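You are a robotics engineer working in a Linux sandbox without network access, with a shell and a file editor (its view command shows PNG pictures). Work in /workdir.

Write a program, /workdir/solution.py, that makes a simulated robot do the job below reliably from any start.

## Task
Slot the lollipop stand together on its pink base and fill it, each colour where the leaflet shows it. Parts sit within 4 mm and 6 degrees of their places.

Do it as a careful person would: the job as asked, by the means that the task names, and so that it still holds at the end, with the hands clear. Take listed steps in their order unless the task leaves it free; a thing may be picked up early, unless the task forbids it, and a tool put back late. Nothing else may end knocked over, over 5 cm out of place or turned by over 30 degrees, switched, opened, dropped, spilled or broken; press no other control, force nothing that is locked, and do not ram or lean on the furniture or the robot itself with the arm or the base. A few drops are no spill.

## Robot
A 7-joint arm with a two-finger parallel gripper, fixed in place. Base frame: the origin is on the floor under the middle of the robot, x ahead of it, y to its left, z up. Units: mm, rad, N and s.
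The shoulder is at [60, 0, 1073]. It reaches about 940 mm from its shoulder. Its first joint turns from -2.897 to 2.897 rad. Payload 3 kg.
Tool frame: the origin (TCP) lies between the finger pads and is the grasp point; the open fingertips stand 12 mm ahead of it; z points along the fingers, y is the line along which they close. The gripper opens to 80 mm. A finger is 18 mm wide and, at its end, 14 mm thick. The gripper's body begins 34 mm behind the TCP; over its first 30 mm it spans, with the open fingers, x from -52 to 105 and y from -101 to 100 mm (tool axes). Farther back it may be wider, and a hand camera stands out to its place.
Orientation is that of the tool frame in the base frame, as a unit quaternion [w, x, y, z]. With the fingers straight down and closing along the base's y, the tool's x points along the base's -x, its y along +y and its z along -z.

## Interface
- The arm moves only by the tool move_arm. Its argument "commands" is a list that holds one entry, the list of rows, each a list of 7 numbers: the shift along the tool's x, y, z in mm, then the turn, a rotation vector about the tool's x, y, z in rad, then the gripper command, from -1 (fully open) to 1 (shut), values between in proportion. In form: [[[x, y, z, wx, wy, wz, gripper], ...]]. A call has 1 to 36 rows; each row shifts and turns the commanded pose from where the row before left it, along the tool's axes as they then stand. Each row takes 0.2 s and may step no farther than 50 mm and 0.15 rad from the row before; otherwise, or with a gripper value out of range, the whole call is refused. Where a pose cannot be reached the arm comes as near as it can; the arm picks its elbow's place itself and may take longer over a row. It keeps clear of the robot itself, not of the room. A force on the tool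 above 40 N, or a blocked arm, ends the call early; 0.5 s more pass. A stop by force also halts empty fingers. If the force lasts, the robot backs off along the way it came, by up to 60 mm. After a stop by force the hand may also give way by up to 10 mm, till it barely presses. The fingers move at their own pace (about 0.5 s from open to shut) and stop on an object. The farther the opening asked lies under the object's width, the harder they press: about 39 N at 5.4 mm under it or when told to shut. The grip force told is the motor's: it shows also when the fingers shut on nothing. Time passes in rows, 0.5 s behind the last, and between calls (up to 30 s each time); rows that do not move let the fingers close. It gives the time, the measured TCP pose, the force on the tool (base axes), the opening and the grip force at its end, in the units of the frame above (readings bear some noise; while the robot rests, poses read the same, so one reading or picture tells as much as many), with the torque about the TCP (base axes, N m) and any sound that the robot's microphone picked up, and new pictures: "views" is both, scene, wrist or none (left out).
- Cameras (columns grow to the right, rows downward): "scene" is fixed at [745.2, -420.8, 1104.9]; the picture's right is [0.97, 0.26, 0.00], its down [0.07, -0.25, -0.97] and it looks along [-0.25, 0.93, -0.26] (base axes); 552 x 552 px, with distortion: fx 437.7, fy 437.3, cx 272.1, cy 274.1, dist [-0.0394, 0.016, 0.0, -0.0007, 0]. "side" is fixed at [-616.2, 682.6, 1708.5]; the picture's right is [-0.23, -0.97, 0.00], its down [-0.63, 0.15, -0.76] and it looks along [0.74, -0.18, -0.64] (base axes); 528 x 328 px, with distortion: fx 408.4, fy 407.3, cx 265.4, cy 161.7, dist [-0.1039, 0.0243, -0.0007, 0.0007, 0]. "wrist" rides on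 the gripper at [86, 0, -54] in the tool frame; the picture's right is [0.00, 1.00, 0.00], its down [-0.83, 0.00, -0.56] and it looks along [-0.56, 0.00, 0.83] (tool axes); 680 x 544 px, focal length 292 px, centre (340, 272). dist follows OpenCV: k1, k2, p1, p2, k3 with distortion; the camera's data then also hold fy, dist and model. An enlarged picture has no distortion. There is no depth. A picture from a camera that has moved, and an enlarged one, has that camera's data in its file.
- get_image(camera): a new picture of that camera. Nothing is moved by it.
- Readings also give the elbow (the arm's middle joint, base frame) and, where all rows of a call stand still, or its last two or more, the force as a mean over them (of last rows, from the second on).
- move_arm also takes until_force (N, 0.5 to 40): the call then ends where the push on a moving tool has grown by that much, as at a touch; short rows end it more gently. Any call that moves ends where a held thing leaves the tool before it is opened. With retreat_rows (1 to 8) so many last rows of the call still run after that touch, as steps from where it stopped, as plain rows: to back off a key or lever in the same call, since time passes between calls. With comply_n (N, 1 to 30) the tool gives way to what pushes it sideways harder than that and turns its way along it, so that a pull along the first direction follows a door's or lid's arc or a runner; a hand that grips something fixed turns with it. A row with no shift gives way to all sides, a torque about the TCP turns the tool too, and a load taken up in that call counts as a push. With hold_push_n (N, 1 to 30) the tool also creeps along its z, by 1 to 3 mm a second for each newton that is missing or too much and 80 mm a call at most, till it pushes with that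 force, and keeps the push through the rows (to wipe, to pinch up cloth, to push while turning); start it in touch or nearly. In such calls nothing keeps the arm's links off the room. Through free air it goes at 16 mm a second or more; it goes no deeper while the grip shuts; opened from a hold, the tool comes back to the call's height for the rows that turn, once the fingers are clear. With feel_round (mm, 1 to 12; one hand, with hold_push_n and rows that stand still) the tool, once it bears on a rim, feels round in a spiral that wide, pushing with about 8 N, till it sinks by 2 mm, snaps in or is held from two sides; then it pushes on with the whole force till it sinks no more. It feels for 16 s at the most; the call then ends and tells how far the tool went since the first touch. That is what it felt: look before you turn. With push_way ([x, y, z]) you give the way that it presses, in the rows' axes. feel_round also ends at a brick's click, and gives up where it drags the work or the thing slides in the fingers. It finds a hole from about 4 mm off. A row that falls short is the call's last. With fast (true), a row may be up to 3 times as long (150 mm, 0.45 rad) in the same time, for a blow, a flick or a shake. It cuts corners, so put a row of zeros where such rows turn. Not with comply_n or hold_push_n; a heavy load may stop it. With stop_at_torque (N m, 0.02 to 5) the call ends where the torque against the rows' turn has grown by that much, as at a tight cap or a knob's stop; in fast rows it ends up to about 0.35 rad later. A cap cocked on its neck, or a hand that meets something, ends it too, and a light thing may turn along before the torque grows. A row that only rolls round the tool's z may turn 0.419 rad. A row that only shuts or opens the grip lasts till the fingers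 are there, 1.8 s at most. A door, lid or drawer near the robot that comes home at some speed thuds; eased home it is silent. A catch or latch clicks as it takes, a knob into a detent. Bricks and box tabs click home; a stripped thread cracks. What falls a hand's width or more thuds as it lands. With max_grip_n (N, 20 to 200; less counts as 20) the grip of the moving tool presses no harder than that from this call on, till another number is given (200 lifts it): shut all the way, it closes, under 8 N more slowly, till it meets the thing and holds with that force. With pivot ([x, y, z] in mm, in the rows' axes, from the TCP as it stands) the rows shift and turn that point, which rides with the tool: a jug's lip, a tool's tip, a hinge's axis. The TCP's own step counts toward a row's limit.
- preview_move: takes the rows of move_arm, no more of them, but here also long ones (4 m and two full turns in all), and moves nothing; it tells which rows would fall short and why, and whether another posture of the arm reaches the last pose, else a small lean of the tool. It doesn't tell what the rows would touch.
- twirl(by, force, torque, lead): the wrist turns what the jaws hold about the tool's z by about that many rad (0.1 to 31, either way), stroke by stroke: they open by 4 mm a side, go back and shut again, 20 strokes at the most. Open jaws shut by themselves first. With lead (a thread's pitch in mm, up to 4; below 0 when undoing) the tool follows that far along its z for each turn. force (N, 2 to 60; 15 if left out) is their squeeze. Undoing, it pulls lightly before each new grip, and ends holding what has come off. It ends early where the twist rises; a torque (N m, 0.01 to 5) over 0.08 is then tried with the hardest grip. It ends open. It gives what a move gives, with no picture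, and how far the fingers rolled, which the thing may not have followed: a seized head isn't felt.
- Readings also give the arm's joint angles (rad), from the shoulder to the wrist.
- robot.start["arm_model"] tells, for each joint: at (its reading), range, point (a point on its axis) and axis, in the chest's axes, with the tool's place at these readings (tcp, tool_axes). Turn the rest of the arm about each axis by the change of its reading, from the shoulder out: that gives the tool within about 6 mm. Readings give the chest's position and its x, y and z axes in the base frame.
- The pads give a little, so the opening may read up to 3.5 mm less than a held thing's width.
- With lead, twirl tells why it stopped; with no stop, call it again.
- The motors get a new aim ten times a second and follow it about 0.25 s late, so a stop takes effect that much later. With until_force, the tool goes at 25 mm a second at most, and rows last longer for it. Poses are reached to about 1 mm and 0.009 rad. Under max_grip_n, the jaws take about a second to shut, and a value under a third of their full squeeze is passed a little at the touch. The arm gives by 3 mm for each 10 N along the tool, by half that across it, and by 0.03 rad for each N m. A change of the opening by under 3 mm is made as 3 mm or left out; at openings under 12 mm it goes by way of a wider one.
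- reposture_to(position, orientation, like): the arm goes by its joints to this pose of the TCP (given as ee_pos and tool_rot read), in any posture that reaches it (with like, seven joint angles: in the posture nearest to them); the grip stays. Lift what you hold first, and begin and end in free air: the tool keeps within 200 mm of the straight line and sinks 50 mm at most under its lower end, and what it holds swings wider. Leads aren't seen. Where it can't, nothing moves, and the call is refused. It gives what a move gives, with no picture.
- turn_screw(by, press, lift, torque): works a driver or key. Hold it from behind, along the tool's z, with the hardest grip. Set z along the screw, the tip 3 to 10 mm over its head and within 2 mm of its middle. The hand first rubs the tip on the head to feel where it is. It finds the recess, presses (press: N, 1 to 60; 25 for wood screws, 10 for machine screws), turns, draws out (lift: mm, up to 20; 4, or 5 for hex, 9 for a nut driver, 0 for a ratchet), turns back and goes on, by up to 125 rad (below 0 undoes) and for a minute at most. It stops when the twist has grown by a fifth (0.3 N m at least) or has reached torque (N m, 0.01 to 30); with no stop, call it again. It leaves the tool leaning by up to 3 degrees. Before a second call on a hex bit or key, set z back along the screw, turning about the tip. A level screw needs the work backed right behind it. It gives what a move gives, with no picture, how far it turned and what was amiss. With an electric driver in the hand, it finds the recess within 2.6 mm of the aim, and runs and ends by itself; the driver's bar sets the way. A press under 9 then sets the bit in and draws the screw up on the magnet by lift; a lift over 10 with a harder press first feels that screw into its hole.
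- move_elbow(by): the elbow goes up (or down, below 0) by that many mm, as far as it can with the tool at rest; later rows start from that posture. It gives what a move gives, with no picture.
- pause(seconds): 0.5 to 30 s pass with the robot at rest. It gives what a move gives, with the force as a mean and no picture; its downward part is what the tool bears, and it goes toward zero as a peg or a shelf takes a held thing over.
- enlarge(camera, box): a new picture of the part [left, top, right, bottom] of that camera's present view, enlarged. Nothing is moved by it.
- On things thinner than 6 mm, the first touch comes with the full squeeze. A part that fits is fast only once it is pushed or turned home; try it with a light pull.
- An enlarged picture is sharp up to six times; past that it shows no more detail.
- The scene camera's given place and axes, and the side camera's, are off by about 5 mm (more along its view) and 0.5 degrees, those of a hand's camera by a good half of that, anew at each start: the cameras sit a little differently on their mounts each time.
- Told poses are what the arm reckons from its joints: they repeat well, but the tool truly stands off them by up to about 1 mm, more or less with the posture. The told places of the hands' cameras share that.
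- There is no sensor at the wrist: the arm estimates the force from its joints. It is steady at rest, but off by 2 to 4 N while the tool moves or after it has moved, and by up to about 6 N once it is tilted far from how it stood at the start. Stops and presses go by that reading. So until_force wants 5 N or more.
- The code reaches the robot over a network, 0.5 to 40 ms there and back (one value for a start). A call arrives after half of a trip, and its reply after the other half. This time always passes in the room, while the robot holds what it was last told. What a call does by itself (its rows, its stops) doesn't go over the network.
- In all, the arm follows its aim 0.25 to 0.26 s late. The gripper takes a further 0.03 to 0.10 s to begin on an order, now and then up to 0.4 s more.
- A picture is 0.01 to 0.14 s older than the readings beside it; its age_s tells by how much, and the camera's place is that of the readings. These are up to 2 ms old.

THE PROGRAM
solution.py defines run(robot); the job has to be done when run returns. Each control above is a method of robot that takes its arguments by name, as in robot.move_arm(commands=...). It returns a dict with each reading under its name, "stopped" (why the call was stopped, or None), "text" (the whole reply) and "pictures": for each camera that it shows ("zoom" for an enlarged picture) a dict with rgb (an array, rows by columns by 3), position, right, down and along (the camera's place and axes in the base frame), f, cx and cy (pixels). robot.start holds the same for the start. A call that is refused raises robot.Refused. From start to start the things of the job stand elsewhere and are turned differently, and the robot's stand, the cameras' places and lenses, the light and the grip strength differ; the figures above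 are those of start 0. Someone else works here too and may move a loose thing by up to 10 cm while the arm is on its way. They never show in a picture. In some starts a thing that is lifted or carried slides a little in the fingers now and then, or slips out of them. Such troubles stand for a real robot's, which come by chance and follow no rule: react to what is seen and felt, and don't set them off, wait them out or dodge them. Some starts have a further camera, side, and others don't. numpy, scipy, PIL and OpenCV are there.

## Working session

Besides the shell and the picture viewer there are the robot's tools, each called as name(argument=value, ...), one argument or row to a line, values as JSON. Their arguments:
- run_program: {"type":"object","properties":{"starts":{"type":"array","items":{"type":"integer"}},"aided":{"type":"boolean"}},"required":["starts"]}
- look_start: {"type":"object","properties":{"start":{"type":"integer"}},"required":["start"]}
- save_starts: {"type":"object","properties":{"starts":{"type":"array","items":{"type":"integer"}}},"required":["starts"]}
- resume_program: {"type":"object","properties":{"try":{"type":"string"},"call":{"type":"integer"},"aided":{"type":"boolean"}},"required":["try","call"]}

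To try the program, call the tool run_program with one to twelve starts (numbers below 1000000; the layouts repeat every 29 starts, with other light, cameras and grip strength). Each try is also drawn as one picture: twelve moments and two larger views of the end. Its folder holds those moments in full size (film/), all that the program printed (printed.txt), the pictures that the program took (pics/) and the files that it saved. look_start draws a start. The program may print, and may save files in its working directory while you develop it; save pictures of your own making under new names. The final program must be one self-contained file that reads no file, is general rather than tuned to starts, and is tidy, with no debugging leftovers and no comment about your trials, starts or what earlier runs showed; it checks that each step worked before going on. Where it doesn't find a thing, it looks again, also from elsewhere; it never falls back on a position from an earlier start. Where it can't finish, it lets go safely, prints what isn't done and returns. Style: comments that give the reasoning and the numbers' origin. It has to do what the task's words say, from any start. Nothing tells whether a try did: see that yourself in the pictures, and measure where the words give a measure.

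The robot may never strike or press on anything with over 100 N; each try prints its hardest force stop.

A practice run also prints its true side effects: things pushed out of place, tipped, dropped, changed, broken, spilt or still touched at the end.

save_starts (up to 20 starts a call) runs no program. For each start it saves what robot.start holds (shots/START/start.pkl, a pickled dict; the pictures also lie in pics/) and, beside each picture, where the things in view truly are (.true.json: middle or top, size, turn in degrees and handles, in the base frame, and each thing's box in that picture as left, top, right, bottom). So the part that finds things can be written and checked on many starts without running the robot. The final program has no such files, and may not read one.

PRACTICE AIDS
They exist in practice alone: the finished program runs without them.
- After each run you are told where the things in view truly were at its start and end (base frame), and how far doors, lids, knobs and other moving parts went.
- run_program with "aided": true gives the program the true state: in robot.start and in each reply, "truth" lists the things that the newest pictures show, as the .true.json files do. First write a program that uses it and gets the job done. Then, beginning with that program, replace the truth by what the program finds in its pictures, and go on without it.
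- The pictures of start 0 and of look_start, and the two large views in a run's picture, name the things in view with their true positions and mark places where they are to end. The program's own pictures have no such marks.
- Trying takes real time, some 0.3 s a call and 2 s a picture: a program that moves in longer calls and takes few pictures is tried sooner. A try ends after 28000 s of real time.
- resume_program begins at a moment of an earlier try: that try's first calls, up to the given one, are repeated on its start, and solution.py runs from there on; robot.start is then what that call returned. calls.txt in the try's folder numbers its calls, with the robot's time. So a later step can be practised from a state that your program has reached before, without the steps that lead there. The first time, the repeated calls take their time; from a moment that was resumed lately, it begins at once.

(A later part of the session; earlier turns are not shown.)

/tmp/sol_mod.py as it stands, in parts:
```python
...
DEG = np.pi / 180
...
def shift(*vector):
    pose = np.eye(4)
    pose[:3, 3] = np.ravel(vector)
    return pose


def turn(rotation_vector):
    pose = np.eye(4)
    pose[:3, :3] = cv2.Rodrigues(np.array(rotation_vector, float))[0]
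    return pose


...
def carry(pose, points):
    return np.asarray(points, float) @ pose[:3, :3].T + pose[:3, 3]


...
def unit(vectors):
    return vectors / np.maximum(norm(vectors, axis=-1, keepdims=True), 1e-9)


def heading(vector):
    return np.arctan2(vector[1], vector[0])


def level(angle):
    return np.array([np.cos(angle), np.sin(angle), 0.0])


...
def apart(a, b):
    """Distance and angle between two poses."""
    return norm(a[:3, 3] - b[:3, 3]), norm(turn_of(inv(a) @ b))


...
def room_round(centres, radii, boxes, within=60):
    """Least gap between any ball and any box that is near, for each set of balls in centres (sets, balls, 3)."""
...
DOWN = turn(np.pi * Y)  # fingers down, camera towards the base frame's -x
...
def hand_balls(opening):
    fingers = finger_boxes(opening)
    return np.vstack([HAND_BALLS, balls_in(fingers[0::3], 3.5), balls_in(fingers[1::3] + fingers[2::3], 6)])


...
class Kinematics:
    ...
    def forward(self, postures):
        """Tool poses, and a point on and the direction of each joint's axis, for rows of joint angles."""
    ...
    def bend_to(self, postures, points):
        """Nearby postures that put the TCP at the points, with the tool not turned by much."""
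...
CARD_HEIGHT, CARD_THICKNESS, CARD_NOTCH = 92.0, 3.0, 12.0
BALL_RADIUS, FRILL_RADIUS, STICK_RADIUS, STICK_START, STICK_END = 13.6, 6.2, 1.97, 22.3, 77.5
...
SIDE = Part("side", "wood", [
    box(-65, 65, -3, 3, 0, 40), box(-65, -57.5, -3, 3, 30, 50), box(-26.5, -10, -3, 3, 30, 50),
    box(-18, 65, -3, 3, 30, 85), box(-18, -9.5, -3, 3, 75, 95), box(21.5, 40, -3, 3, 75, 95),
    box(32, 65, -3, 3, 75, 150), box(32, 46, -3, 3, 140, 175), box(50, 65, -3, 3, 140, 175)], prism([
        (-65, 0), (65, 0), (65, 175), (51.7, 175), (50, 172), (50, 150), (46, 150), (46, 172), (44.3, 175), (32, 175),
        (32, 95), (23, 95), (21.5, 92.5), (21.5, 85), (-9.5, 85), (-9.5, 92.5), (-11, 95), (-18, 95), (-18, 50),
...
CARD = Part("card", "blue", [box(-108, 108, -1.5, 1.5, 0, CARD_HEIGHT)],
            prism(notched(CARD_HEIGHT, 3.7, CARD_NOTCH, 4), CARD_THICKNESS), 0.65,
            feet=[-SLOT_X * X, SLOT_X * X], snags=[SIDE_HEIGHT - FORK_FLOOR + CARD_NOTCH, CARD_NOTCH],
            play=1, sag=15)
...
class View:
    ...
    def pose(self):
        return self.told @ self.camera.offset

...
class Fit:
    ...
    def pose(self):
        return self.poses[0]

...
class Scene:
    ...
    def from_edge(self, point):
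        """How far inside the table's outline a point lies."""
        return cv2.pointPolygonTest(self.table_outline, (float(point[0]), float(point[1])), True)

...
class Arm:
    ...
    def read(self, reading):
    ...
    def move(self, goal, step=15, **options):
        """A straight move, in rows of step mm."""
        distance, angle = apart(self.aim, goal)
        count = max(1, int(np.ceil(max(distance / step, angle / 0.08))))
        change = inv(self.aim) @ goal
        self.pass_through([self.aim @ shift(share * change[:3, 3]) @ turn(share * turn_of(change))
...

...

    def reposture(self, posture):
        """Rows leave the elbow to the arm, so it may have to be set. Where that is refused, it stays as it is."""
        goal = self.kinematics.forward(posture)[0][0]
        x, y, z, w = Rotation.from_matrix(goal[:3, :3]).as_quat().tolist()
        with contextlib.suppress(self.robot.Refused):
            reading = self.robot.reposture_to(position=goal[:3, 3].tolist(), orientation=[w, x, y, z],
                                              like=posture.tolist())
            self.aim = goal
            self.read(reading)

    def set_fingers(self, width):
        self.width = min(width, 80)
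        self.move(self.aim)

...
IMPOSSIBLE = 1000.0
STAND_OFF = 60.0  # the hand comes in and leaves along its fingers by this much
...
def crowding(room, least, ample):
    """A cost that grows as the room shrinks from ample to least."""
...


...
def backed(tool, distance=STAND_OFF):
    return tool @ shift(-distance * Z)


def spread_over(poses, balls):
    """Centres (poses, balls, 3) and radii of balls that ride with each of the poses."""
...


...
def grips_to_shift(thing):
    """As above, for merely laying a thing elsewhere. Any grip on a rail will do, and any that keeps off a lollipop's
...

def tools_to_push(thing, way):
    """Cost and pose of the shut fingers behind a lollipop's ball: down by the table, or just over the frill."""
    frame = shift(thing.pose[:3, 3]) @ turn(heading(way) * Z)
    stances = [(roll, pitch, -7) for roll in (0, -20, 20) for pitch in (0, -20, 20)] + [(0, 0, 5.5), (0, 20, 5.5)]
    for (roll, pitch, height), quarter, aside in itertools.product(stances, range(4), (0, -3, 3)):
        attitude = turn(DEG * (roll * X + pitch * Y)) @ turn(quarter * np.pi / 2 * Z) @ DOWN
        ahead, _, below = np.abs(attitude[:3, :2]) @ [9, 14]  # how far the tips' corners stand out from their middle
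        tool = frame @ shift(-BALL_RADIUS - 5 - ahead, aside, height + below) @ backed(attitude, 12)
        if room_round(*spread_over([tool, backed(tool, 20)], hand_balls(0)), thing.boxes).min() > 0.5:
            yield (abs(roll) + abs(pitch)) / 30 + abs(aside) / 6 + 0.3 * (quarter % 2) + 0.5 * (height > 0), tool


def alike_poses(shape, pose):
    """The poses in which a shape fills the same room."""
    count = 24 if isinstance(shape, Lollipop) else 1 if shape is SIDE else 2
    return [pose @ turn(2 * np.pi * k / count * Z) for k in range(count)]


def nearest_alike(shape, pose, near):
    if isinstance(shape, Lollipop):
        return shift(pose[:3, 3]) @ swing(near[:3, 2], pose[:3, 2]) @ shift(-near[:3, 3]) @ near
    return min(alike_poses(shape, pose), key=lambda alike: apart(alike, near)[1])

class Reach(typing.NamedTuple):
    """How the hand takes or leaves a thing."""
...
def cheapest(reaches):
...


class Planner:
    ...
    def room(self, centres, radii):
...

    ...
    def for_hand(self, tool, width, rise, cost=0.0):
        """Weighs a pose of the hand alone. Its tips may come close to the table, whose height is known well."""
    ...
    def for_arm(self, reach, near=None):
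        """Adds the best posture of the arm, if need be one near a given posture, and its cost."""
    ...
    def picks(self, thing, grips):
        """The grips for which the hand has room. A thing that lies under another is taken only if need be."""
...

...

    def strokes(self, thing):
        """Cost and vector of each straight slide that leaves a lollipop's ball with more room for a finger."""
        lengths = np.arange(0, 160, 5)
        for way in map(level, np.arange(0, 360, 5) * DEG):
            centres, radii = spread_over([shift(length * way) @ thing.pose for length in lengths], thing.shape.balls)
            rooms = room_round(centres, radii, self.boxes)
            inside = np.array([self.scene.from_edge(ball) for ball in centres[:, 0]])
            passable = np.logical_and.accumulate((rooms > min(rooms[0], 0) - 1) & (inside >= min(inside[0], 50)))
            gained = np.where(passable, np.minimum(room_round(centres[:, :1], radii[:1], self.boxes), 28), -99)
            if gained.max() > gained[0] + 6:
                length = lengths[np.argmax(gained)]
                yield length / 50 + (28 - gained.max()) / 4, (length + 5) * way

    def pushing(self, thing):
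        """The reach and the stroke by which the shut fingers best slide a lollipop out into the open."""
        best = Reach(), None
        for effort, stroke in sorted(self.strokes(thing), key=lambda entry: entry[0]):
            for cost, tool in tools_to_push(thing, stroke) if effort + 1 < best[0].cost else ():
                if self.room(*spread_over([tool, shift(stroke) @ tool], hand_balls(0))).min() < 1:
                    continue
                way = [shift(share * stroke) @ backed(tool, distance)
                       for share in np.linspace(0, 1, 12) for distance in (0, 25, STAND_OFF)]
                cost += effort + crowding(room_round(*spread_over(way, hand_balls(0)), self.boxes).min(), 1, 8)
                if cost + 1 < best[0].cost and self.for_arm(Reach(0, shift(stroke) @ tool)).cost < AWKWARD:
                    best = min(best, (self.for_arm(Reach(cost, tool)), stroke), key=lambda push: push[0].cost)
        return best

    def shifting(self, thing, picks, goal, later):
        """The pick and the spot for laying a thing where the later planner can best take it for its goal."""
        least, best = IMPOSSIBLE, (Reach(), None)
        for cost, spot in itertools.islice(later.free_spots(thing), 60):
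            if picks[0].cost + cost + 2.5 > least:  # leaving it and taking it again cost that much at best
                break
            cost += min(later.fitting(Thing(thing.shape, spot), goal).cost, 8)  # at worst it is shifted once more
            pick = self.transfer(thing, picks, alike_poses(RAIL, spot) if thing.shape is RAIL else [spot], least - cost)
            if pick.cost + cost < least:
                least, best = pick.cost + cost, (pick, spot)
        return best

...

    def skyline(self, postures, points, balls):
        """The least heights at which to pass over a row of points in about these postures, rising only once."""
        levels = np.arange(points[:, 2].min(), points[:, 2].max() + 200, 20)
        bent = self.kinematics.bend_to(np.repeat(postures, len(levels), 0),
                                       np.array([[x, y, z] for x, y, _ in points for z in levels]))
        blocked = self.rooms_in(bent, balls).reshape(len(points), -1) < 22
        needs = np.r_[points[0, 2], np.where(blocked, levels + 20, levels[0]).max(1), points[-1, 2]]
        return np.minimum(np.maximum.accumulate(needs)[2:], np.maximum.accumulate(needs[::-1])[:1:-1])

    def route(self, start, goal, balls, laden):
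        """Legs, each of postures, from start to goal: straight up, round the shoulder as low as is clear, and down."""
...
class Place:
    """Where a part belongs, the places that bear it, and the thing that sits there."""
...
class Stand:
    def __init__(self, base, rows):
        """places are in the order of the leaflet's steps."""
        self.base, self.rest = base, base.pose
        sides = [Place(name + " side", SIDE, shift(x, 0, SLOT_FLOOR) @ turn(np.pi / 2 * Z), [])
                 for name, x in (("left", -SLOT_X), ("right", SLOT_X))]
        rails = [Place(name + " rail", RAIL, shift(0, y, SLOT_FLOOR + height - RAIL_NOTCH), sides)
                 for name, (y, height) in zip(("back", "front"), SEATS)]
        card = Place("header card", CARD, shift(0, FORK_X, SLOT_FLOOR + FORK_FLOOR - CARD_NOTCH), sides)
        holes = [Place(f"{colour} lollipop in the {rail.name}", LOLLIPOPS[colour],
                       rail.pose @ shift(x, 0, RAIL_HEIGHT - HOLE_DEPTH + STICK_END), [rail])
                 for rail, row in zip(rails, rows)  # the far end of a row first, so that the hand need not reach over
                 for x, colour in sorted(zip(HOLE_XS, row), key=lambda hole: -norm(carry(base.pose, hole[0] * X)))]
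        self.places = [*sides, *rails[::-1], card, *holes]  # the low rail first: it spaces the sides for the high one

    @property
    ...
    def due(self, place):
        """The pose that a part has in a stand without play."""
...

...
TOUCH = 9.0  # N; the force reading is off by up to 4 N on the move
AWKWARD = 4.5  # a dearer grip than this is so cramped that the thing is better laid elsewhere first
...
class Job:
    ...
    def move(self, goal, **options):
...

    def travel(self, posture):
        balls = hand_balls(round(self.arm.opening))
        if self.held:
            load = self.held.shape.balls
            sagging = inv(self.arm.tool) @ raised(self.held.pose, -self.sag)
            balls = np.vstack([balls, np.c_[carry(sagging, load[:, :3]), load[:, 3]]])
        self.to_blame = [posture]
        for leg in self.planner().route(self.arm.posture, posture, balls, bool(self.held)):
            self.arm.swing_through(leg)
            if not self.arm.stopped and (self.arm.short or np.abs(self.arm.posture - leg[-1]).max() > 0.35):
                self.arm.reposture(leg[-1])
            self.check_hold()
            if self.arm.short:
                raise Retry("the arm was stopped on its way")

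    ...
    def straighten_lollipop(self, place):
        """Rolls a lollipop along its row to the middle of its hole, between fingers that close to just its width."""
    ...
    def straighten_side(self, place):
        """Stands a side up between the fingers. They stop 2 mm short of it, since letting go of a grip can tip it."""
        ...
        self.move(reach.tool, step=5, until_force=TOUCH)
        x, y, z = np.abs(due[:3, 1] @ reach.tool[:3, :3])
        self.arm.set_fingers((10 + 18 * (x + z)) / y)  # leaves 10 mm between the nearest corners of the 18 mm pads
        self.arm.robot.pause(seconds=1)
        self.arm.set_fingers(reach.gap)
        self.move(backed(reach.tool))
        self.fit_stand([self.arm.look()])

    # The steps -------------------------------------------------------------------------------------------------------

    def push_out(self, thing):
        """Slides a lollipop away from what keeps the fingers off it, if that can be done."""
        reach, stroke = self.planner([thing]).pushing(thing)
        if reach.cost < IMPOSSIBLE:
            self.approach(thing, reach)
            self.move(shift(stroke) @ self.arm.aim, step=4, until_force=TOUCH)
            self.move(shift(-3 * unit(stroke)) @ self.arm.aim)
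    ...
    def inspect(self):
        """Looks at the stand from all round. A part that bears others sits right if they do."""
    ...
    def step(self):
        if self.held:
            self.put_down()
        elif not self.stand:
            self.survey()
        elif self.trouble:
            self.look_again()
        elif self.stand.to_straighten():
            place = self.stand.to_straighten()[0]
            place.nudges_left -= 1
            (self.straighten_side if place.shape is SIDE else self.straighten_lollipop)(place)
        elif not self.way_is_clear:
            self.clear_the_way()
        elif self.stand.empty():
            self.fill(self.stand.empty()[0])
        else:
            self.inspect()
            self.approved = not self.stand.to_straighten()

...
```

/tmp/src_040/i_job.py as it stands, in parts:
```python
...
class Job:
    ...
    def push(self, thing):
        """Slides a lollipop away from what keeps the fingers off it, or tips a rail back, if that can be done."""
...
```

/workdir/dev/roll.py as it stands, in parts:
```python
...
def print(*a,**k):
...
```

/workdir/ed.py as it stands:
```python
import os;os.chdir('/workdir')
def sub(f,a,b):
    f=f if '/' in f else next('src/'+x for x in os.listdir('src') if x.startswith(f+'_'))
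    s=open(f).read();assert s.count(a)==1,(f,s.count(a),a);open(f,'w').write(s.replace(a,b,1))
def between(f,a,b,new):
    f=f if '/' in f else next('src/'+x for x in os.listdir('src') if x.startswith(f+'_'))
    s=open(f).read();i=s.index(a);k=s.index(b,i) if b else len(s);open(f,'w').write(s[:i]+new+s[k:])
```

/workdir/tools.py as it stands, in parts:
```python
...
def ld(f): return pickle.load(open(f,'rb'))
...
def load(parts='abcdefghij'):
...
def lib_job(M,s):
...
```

```bash
cd /workdir && OMP_NUM_THREADS=1 python3 dev/track2.py 054_start4021 434 452 -47 471 486 0 700 B 608 255 -45 | tail -1 | tr -d ' ' | cut -c1-1500; echo; grep -n "def room_round" -A22 src/*.py | cut -d- -f3- ; grep -n "def balls_in" -A12 src/*.py | cut -d- -f3-; cat src/e_finding.py | sed -n '/^class Scene/,$p' | head -150
```

```text
0[393,119,1040][1,-1]|2[393,119,1040][1,-1]|5[390,352,1104][1,-2]|6[390,352,1104][1,-2]|10[543,3,1104][0,-1]|12[497,206,1104][0,-1]|16[368,371,1103][1,-2]|18[182,466,1103][1,-3]|22[354,483,1104][1,-3]|26[437,453,1104][1,-2]|31[482,378,1104][0,-2]|35[500,320,819][0,-1]|37[503,313,779][0,-1]|42[503,308,818][2,-3]|68[526,202,819][2,-2]|75[529,214,809][2,-2]|86[656,105,812][1,-2]|139[408,551,979][2,-6]|316[559,73,808][2,-2]|318[545,94,776][3,-2]|323[539,103,809][2,-2]|356[701,59,808][1,-1]|358[718,76,776][1,-1]|363[727,85,811][0,-1]|444[622,87,807][1,-2]|446[643,99,775][1,-2]|450[654,104,810][1,-2]|490[659,354,813][1,-4]|496[685,363,810][1,-4]|529[361,493,1103][3,-5]|532[444,462,1103][3,-5]|536[488,388,1103][2,-4]|545[418,362,922][3,-4]|551[417,361,922][3,-4]|559[363,493,1104][3,-5]|563[445,464,1104][3,-4]|567[489,387,1104][2,-4]|

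src/a_geometry.py:116:def room_round(centres, radii, boxes, within=60):
    """Least gap between any ball and any box that is near, for each set of balls in centres (sets, balls, 3)."""
    room = np.full(len(centres), 200.0)
    centres = centres.astype(np.float32)
    flat = centres.reshape(-1, 3)
    low, high = flat.min(0) - radii.max() - within, flat.max(0) + radii.max() + within
    for middle, half, coat in boxes:
        extent = np.abs(middle[:3, :3]) @ half
        if np.any(middle[:3, 3] + extent < low) or np.any(middle[:3, 3] - extent > high):
            continue
        into = inv(middle).astype(np.float32)
        beyond = np.maximum(np.abs(into[:3, :3] @ flat.T + into[:3, 3:]) - half.astype(np.float32)[:, None], 0)
        gaps = np.sqrt((beyond * beyond).sum(0)).reshape(centres.shape[:2]) - radii - coat
        room = np.minimum(room, gaps.min(1))
    return room


def hidden(points, eye, boxes, grow=0.0):
    """Which of the points lie in or behind one of the boxes, as seen from the eye."""
    blocked = np.zeros(len(points), bool)
    for middle, half, coat in boxes:
        into = inv(middle)
        start = carry(into, points).T
src/a_geometry.py:105:def balls_in(boxes, radius):
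    """Rows of x, y, z, radius that fill the boxes, so densely that no panel or stick passes between them."""
    balls = []
    for middle, half, coat in boxes:
        r = min(radius, half.min())
        axes = [np.linspace(r - h, h - r, int(np.ceil(2 * (h - r) / (1.5 * radius))) + 1) for h in half]
        centres = carry(middle, list(itertools.product(*axes)))
        balls.append(np.c_[centres, np.full(len(centres), r + coat)])
    return np.vstack(balls)


def room_round(centres, radii, boxes, within=60):
    """Least gap between any ball and any box that is near, for each set of balls in centres (sets, balls, 3)."""
class Scene:
    """All that is known to be on the table."""

    def __init__(self):
        self.table_height, self.table_outline, self.things = 0.0, None, []

    def missing(self):
        return [shape.name for shape, count in KIT.items() if len(self.all(shape)) < count]

    def gone(self, thing, pose, views):
        """Whether the views look on where the thing would be in this pose, and show another colour there."""
        points, screens = carry(pose, thing.shape.inside), boxes_of(self.things, [thing])
        shown = sum(view.shows(points, screens).mean() for view in views)
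        return shown > 0.6 and colour_share(views, points[None], thing.shape.colour, screens)[0] < 0.15

    def all(self, shape):
        return [thing for thing in self.things if thing.shape is shape]

    def from_edge(self, point):
        """How far inside the table's outline a point lies."""
        return cv2.pointPolygonTest(self.table_outline, (float(point[0]), float(point[1])), True)

    def possible(self, thing, leeway=0):
        """Whether a thing can be there: over the table, not inside another, and, if a lollipop, not afloat."""
        bearers = self.all(HOLDER) if thing.shape in (SIDE, CARD) else []
        centres = carry(thing.pose, thing.shape.balls[:, :3])
        gaps = room_round(centres[:, None], np.zeros(1), boxes_of(self.things, bearers))
        if self.from_edge(thing.pose[:3, 3]) < -30:
            return False
        if isinstance(thing.shape, Lollipop):
            lies = min(gaps[0], centres[0, 2] - self.table_height) < BALL_RADIUS + 9 + leeway
            return gaps[0] > 6 and (lies or (thing.pose[2, 2] > 0.3 and gaps.min() < 5 + leeway))
        return np.mean(gaps < 4) < 0.08

    def locate(self, thing, views, shifts, turns):
        """Fits a thing. Far views tell little of height, so it is taken to lie on the table if that fits as well."""
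        screens = boxes_of(self.things, [thing])
        fit = fit_things([thing], views, shifts, turns, screens)
        flat = Thing(thing.shape, lying(Thing(thing.shape, fit.pose), self.table_height))
        if isinstance(thing.shape, Lollipop) and np.all(np.less(apart(flat.pose, fit.pose), (15, 0.5))):
            flat_fit = fit_things([flat], views, (3, 3, 0.5), (0.01, 0.01, 0.1), screens)
            return flat_fit if flat_fit.closeness > 0.85 * fit.closeness else fit
        return fit

    def add_best(self, shape, guesses, views, shifts, turns, count):
        """Fits the shape from each guess, and adds the best fits until there are count things of this shape."""
        screens, scored = boxes_of(self.things), []
        for guess in guesses:
            if self.possible(Thing(shape, guess), leeway=15):
                fit = self.locate(Thing(shape, guess), views, shifts, turns)
                if shape is RAIL and lacks_holes(fit.pose, views, screens):  # then it has rolled over
                    fit = max((self.locate(Thing(RAIL, rolled(fit.pose, k)), views, 4, 0.05) for k in (1, 2, 3)),
                              key=lambda other: other.closeness - lacks_holes(other.pose, views, screens))
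                filled = colour_share(views, carry(fit.pose, shape.inside)[None], shape.colour, screens)[0]
                scored += [(fit.support + filled, fit)] if fit.good else []
        for score, fit in sorted(scored, key=lambda entry: -entry[0]):
            if score > shape.least_score and len(self.all(shape)) < count and self.possible(Thing(shape, fit.pose)):
                again = self.locate(Thing(shape, fit.pose), views, shifts, turns)
                self.things.append(Thing(shape, max(fit, again, key=lambda fit: fit.support).pose))

    def plan(self, views, height):
        low, high = self.table_outline.min(0)[0], self.table_outline.max(0)[0]
        return Plan(views, (low + high) / 2, (high - low).max() / 2, self.table_height + height)

    def find_slabs(self, shape, colours, views, count):
        """Things that stand flat on the table and are oblong from above."""
        if len(self.all(shape)) < count:
            length, width, height = 2 * shape.boxes[0][1]
            tops = self.plan(views, height).matches(colours, rectangle(length, width),
                                                    rectangle(length + 40, width + 40))
            self.add_best(shape, [top @ shift(-height * Z) for top in tops], views, (6, 6, 0.5),
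                          (0.003, 0.003, 0.05), count)

    def find_fallen(self, shape, views, count):
        """A rail that has dropped may lie aslant on other things. Poses are drawn at random about each patch of its
        colour, and then ever closer about those that have the colour within them and not round them."""
        if len(self.all(shape)) >= count:
            return
        random, screens, half = np.random.default_rng(0), boxes_of(self.things), shape.boxes[0][1]
        known = boxes_of(thing for thing in self.things if thing.shape.colour == shape.colour)
        inside = np.array([[x, y, 0] for x in np.linspace(-0.95, 0.95, 9) for y in (-0.5, 0.5)]) * half
        outside = np.vstack([inside * [1, 4, 1], np.outer([-1.15, -1.1, 1.1, 1.15], half * X)])
        rays = [(view, view.at_height(middle, self.table_height + np.arange(10, 130, 10)))
                for view in views for area, middle, _ in blobs(view, shape.colour) if area > 300]
        seeds = [ray for view, ray in rays if self.from_edge(ray[0]) > 0 and view.shows(ray[:1], known)[0]]
        if not seeds:
            return
        best, spread = np.pad(np.vstack(seeds), ((0, 0), (0, 2))), np.array([15, 15, 8, 3, 0.3])
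        for size in (6000, 2000, 1000, 1000):
            drawn = random.choice(best, size) + spread * random.normal(size=(size, 5))
            poses = np.array([shift(place) for place in drawn[:, :3]])
            poses[:, :3, :3] = about(2, drawn[:, 3]) @ about(1, drawn[:, 4])
            within, beyond = (colour_share(views, carry_each(poses, points), shape.colour, screens)
                              for points in (inside, outside))
            order = np.argsort(beyond - within)
            best, spread = drawn[order[:40]], 0.7 * np.minimum(spread, [15, 15, 8, 0.2, 0.2])
        guesses = [rolled(poses[index] @ shift(-half * Z), k / 3) for k, index in enumerate(order[:18])]
        self.add_best(shape, guesses, views, 5, 0.1, count)

    def find_leaflet(self, views):
        """Only the sheet's foot lies in the table's plane: it is a white band with the table before it."""
        if not self.all(LEAFLET):
            feet = self.plan(views, 0).matches(["white"], rectangle(420, 30, 15), rectangle(480, 50, -5), True)
            self.add_best(LEAFLET, feet[:3], views, (10, 10, 1), (0.015, 0.015, 0.04), 1)

    def find_racked(self, shape, views, count):
        """Panels in the holder: slides the shape along each groove, either way round, to where its colour is."""
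        for holder in self.all(HOLDER) if len(self.all(shape)) < count else []:
            inside = shape.balls[shape.balls[:, 2] > 25, :3]
            high = shape.edges[(shape.edges[:, 2] > 45) & (shape.edges[:, 10] > 0.5)]
            outside = (high[:, :3] + 10 * high[:, 6:9]) * [1, 0, 1]
            guesses = []
            for groove in GROOVE_YS:
                poses = [holder.pose @ shift(x, groove, GROOVE_FLOOR) @ turn(angle * Z)
                         for x in range(-70, 71, 4) for angle in ((0, np.pi) if shape is SIDE else (0,))]
                within, beyond = (colour_share(views, carry_each(poses, points), shape.colour, boxes_of(self.all(CARD)))
                                  for points in (inside, outside))
                best = np.argmax(within - 0.5 * beyond)
                if within[best] > 0.08:  # views from straight above show little of a panel's face
                    guesses.append(poses[best])
            self.add_best(shape, guesses, views, (3, 3, 1), (0.035, 0.035, 0.02), count)

    def find_lollipops(self, colour, views, count):
        """Follows the ray through each patch of the colour to the height at which the other views show it too."""
        shape, screens, balls = LOLLIPOPS[colour], boxes_of(self.things), []
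        if len(self.all(shape)) >= count:
            return
        known = boxes_of(self.all(shape))
        rises = np.r_[BALL_RADIUS:190:3]
        for view in views:
            for area, middle, _ in blobs(view, colour, 5)[:12]:
                centres = view.at_height(middle, self.table_height + rises)
                sizes = np.pi * (view.focal * BALL_RADIUS / carry(inv(view.pose), centres)[:, 2]) ** 2
                likely = (area > 0.3 * sizes) & (area < 5 * sizes) & view.shows(centres, screens)
                likely &= room_round(centres[:, None], np.zeros(1), screens) > 8
                likely &= view.shows(centres[:1], known)  # else the patch is that of a lollipop already found
                if likely.any() and self.from_edge(centres[likely][-1]) > -150:
                    share = colour_share(views, centres[:, None] + shape.inside, colour, screens) * likely
                    share -= rises / 1500  # of heights that fit alike, the lowest is the likeliest
                    if share.max() > 0.3:
                        balls.append((share.max(), centres[np.argmax(share)]))
        centres = []
        for _, centre in sorted(balls, key=lambda ball: -ball[0]):
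            if all(norm(centre - other) > 15 for other in centres) and self.from_edge(centre) > -30:
                centres.append(centre)
        guesses = [shift(centre - 3 * way) @ swing(-Z, way)  # the wrapper's frill draws the patch towards the stick
                   for centre in centres[:6] for way in self.stick_ways(centre, views)]
        self.add_best(shape, guesses, views, 3, 0.1, count)

    def stick_ways(self, centre, views):
```

```bash
cd /workdir && python3 - <<'E'
from ed import *
# 1. rise for wide changes of posture
sub('g', '''    def skyline(self, postures, points, balls):
''', '''    def headroom(self, start, goal, balls):
        """How much higher the hand has to be for a change of posture, which swings it out and back. The wider that
        swing, the less sure is its path, since the robot then picks one of its own."""
        centres, radii = spread_over(self.kinematics.forward(np.linspace(start, goal, 11))[0], balls)
        width = norm(centres[5] - (centres[0] + centres[10]) / 2, axis=1).max()
        return next((rise for rise in range(0, 200, 20) if self.room(centres + rise * Z, radii).min() > width / 2), 200)

    def skyline(self, postures, points, balls):
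''')
between('f', '    def reposture(self, posture):', '    def set_fingers', '''    def reposture(self, posture, rise):
        """Rows leave the elbow to the arm, so it may have to be set, that much higher up. If refused, it stays."""
        goal = self.kinematics.forward(posture)[0][0]
        position = goal[:3, 3] + rise * Z
        x, y, z, w = Rotation.from_matrix(goal[:3, :3]).as_quat().tolist()
        if rise:
            self.move(shift(rise * Z) @ self.aim, step=30)
            posture = self.kinematics.bend_to(posture[None], position[None])[0]
        if not self.stopped:
            with contextlib.suppress(self.robot.Refused):
                reading = self.robot.reposture_to(position=position.tolist(), orientation=[w, x, y, z],
                                                  like=posture.tolist())
                self.aim = shift(rise * Z) @ goal
                self.read(reading)
        if rise and not self.stopped:
            self.move(shift(-rise * Z) @ self.aim, step=30)
            self.short |= apart(self.tool, goal)[0] > 4

''')
sub('i', '''        self.to_blame = [posture]
        for leg in self.planner().route(self.arm.posture, posture, balls, bool(self.held)):
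''', '''        self.to_blame, planner = [posture], self.planner()
        for leg in planner.route(self.arm.posture, posture, balls, bool(self.held)):
''')
sub('i', '''                self.arm.reposture(leg[-1])
''', '''                self.arm.reposture(leg[-1], planner.headroom(self.arm.posture, leg[-1], balls))
''')
# 2. a racked stand
sub('i', '''    # The steps ---''', '''    def straighten_frame(self, place):
        """Once the card joins the sides, they lean as one. The shut fingers push the card's end back to its place."""
        card = self.stand.due(self.stand.card)
        out = card[:3, 0] * np.sign(place.thing.pose[:3, 2] @ card[:3, 0])
        corner, planner = carry(card, CARD_HEIGHT * Z) + 108 * out, self.planner()
        reaches = []
        for angle, roll, lean in itertools.product((0, 180), range(-45, 46, 15), range(0, 46, 15)):
            face = shift(corner + 25 * out) @ turn(heading(out) * Z) @ turn(lean * DEG * Y) @ turn(roll * DEG * X)
            tool = face @ shift(9 * X) @ turn(angle * DEG * Z) @ DOWN  # 25 mm out is twice as far as the card can lean
            reaches.append(planner.for_arm(planner.for_hand(tool, 0, 0, (roll / 30) ** 2 + (lean / 30) ** 2),
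                                           self.arm.posture))
        reach = cheapest(reaches)[0]
        if reach.cost < IMPOSSIBLE:
            self.arm.set_fingers(0)
            self.travel(reach.empty)
            for tool in (reach.tool, shift(-24 * out) @ reach.tool, reach.tool):
                self.move(tool, step=2.5, until_force=TOUCH)
            self.move(backed(reach.tool))
            self.inspect()

    # The steps ---''')
sub('i', '''            (self.straighten_side if place.shape is SIDE else self.straighten_lollipop)(place)
''', '''            if place.shape is not SIDE:
                self.straighten_lollipop(place)
            elif self.stand.card.thing:
                self.straighten_frame(place)
            else:
                self.straighten_side(place)
''')
sub('h', '''        card = Place("header card", CARD,''', '''        self.card = Place("header card", CARD,''')
sub('h', '''        self.places = [*sides, *rails[::-1], card, *holes]  # the low rail first: it spaces the sides for the high one
''', '''        self.places = [*sides, *rails[::-1], self.card, *holes]  # the low rail first: it spaces the sides
''')
# 3. rolling
between('g', 'def tools_to_push(thing, way):', 'def alike_poses', '''def tools_to_push(thing, way):
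    """Cost and pose of the shut fingers behind a lollipop's ball: down by the table, or just over the frill. Up there
    they also press it down and can jam it, so that is a last resort."""
    frame = shift(thing.pose[:3, 3]) @ turn(heading(way) * Z)
    stances = [(roll, pitch, -7) for roll in (0, -20, 20) for pitch in (0, -20, 20)] + [(0, 0, 5.5), (0, 20, 5.5)]
    for (roll, pitch, height), quarter, aside in itertools.product(stances, range(4), (0, -3, 3)):
        attitude = turn(DEG * (roll * X + pitch * Y)) @ turn(quarter * np.pi / 2 * Z) @ DOWN
        ahead, _, below = np.abs(attitude[:3, :2]) @ [9, 14]  # how far the tips' corners stand out from their middle
        tool = frame @ shift(-BALL_RADIUS - 5 - ahead, aside, height + below) @ backed(attitude, 12)
        if room_round(*spread_over([tool, backed(tool, 20)], hand_balls(0)), thing.boxes).min() > 0.5:
            yield (abs(roll) + abs(pitch)) / 30 + abs(aside) / 6 + 0.3 * (quarter % 2) + 6 * (height > 0), tool


def tools_to_roll(thing, way):
    """Cost and pose of the shut fingers' tips on top of a lollipop's ball. 2 mm too low, they press with about 7 N."""
    frame = shift(thing.pose[:3, 3] + (BALL_RADIUS - 2) * Z) @ turn(heading(way) * Z)
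    for quarter, overhang in itertools.product(range(4), (13, 9, 5)):  # of the tips behind the ball's middle
        ahead = (9, 14)[quarter % 2] - overhang
        yield 1 - overhang / 13, frame @ shift(ahead * X) @ turn(quarter * np.pi / 2 * Z) @ backed(DOWN, 12)


''')
between('g', '    def strokes(self, thing):', '    def shifting(', '''    def strokes(self, thing):
        """Cost, the hand's vector and its stances for each push or roll that leaves a lollipop's ball with more room
        for a finger. Rolled sideways, the ball goes half as far as the hand, until it comes out from under the tips."""
        ways = [(level(angle * DEG), 160, 1, tools_to_push) for angle in range(0, 360, 5)]
        ways += [(s * unit(np.cross(Z, thing.pose[:3, 2])), 20, 2, tools_to_roll) for s in (1, -1)]
        for way, limit, gearing, stances in ways:
            lengths = np.arange(0, limit, 5)
            centres, radii = spread_over([shift(length * way) @ thing.pose for length in lengths], thing.shape.balls)
            rooms = room_round(centres, radii, self.boxes)
            inside = np.array([self.scene.from_edge(ball) for ball in centres[:, 0]])
            passable = np.logical_and.accumulate((rooms > min(rooms[0], 0) - 1) & (inside >= min(inside[0], 50)))
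            gained = np.where(passable, np.minimum(room_round(centres[:, :1], radii[:1], self.boxes), 28), -99)
            if gained.max() > gained[0] + 6:
                length = lengths[np.argmax(gained)]
                yield length / 50 + (28 - gained.max()) / 4, (gearing * length + 5) * way, stances(thing, way)

    def pushing(self, thing):
        """The reach and the stroke by which the shut fingers best get a lollipop out into the open."""
        best = Reach(), None
        for effort, stroke, stances in sorted(self.strokes(thing), key=lambda entry: entry[0]):
            for cost, tool in stances if effort + 1 < best[0].cost else ():
                if self.room(*spread_over([tool, shift(stroke) @ tool], hand_balls(0))).min() < 1:
                    continue
                way = [shift(share * stroke) @ backed(tool, distance)
                       for share in np.linspace(0, 1, 12) for distance in (0, 25, STAND_OFF)]
                cost += effort + crowding(room_round(*spread_over(way, hand_balls(0)), self.boxes).min(), 1, 8)
                if cost + 1 < best[0].cost and self.for_arm(Reach(0, shift(stroke) @ tool)).cost < AWKWARD:
                    best = min(best, (self.for_arm(Reach(cost, tool)), stroke), key=lambda push: push[0].cost)
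        return best

''')
E
cat > /tmp/t.py <<'E'
import sys,time; sys.path.insert(0,'/workdir')
from tools import *
M=load()
from sol_mod import *
np.set_printoptions(precision=1,suppress=True,linewidth=200)
D=ld('/workdir/dev/scenes.pkl'); print(sorted(D))
for s in D:
    if s%29 not in (4,12,16,17,22): continue
    j=lib_job(M,s)
    for t in j.scene.things:
        if isinstance(t.shape,Lollipop):
            P=j.planner([t]); picks=cheapest(map(P.for_arm,P.picks(t,grips_to_shift(t))))[:1] or [Reach()]
            if picks[0].cost>5.5:
                t0=time.time(); r,st=P.pushing(t)
                print(s,s%29,t.shape.name,t.pose[:3,3],'pick %.1f push %.1f'%(picks[0].cost,r.cost),st,'h',None if st is None else r.tool[2,3]-12-t.pose[2,3],'%.1fs'%(time.time()-t0))
E
OMP_NUM_THREADS=1 python3 /tmp/t.py
```

```text
[0, 1, 2, 3, 4, 5, 6, 7, 8, 9, 10, 11, 12, 13, 14, 15, 16, 17, 18, 19, 20, 21, 22, 23, 24, 25, 26, 27, 28, 30, 35, 38, 41, 43, 46, 48, 52]
4 4 red lollipop [621.6 187.4 753.5] pick 5.6 push 3.3 [-88.6 -15.6   0. ] h -7.0 2.3s
16 16 red lollipop [514.8 382.7 754. ] pick 10.9 push 3.5 [-19.8  28.9  -0. ] h 11.600000000000023 2.7s
17 17 green lollipop [550.2 200.3 753.7] pick 7.6 push 3.2 [ 23.2 -49.8   0. ] h -7.0 1.9s
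22 22 green lollipop [679.3 105.3 753.7] pick 1000.0 push 4.1 [ 25.6 -23.8   0. ] h 11.600000000000023 1.4s
46 17 green lollipop [550.8 199.1 753.8] pick 7.7 push 3.1 [ 23.2 -49.8   0. ] h -7.0 1.6s
```

```bash
cd /workdir && ls && ls src dev && wc -l src/* solution.py && cat mk.sh && md5sum solution.py dev/final_v4.py
```

```text
__pycache__
cr.py
crop.py
dev
ed.py
ends
mk.sh
pics
runs
shots
show.py
solution.py
src
start0
summ.sh
tools.py
v
dev:
cal5.npy
calib0.py
drop.py
ends.py
ex_base.py
final_v2.py
final_v3.py
final_v4.py
jumps.py
kin.py
lint.py
moved.py
overlay.py
roll.py
scenes.pkl
t_1004.py
t_colour.py
t_fallen.py
t_held.py
t_holes.py
t_jump.py
t_lean.py
t_plan.py
t_push.py
t_route.py
t_shift.py
t_sits.py
t_survey.py
t_tilt.py
tilts.py
track.py
track2.py
truthscene.py

src:
a_geometry.py
b_kinematics.py
c_shapes.py
d_vision.py
e_finding.py
f_arm.py
g_planning.py
h_stand.py
i_job.py
   146 src/a_geometry.py
   144 src/b_kinematics.py
   202 src/c_shapes.py
   206 src/d_vision.py
   286 src/e_finding.py
   105 src/f_arm.py
   341 src/g_planning.py
   138 src/h_stand.py
   562 src/i_job.py
  2078 solution.py
  4208 total
#!/bin/sh
cd /workdir; cat src/*.py > solution.py; [ "$1" = final ] || cat dev/overlay.py >> solution.py; python3 -m py_compile solution.py
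aeee04c56ae00110facb9800c7a31d93  solution.py
aeee04c56ae00110facb9800c7a31d93  dev/final_v4.py
```

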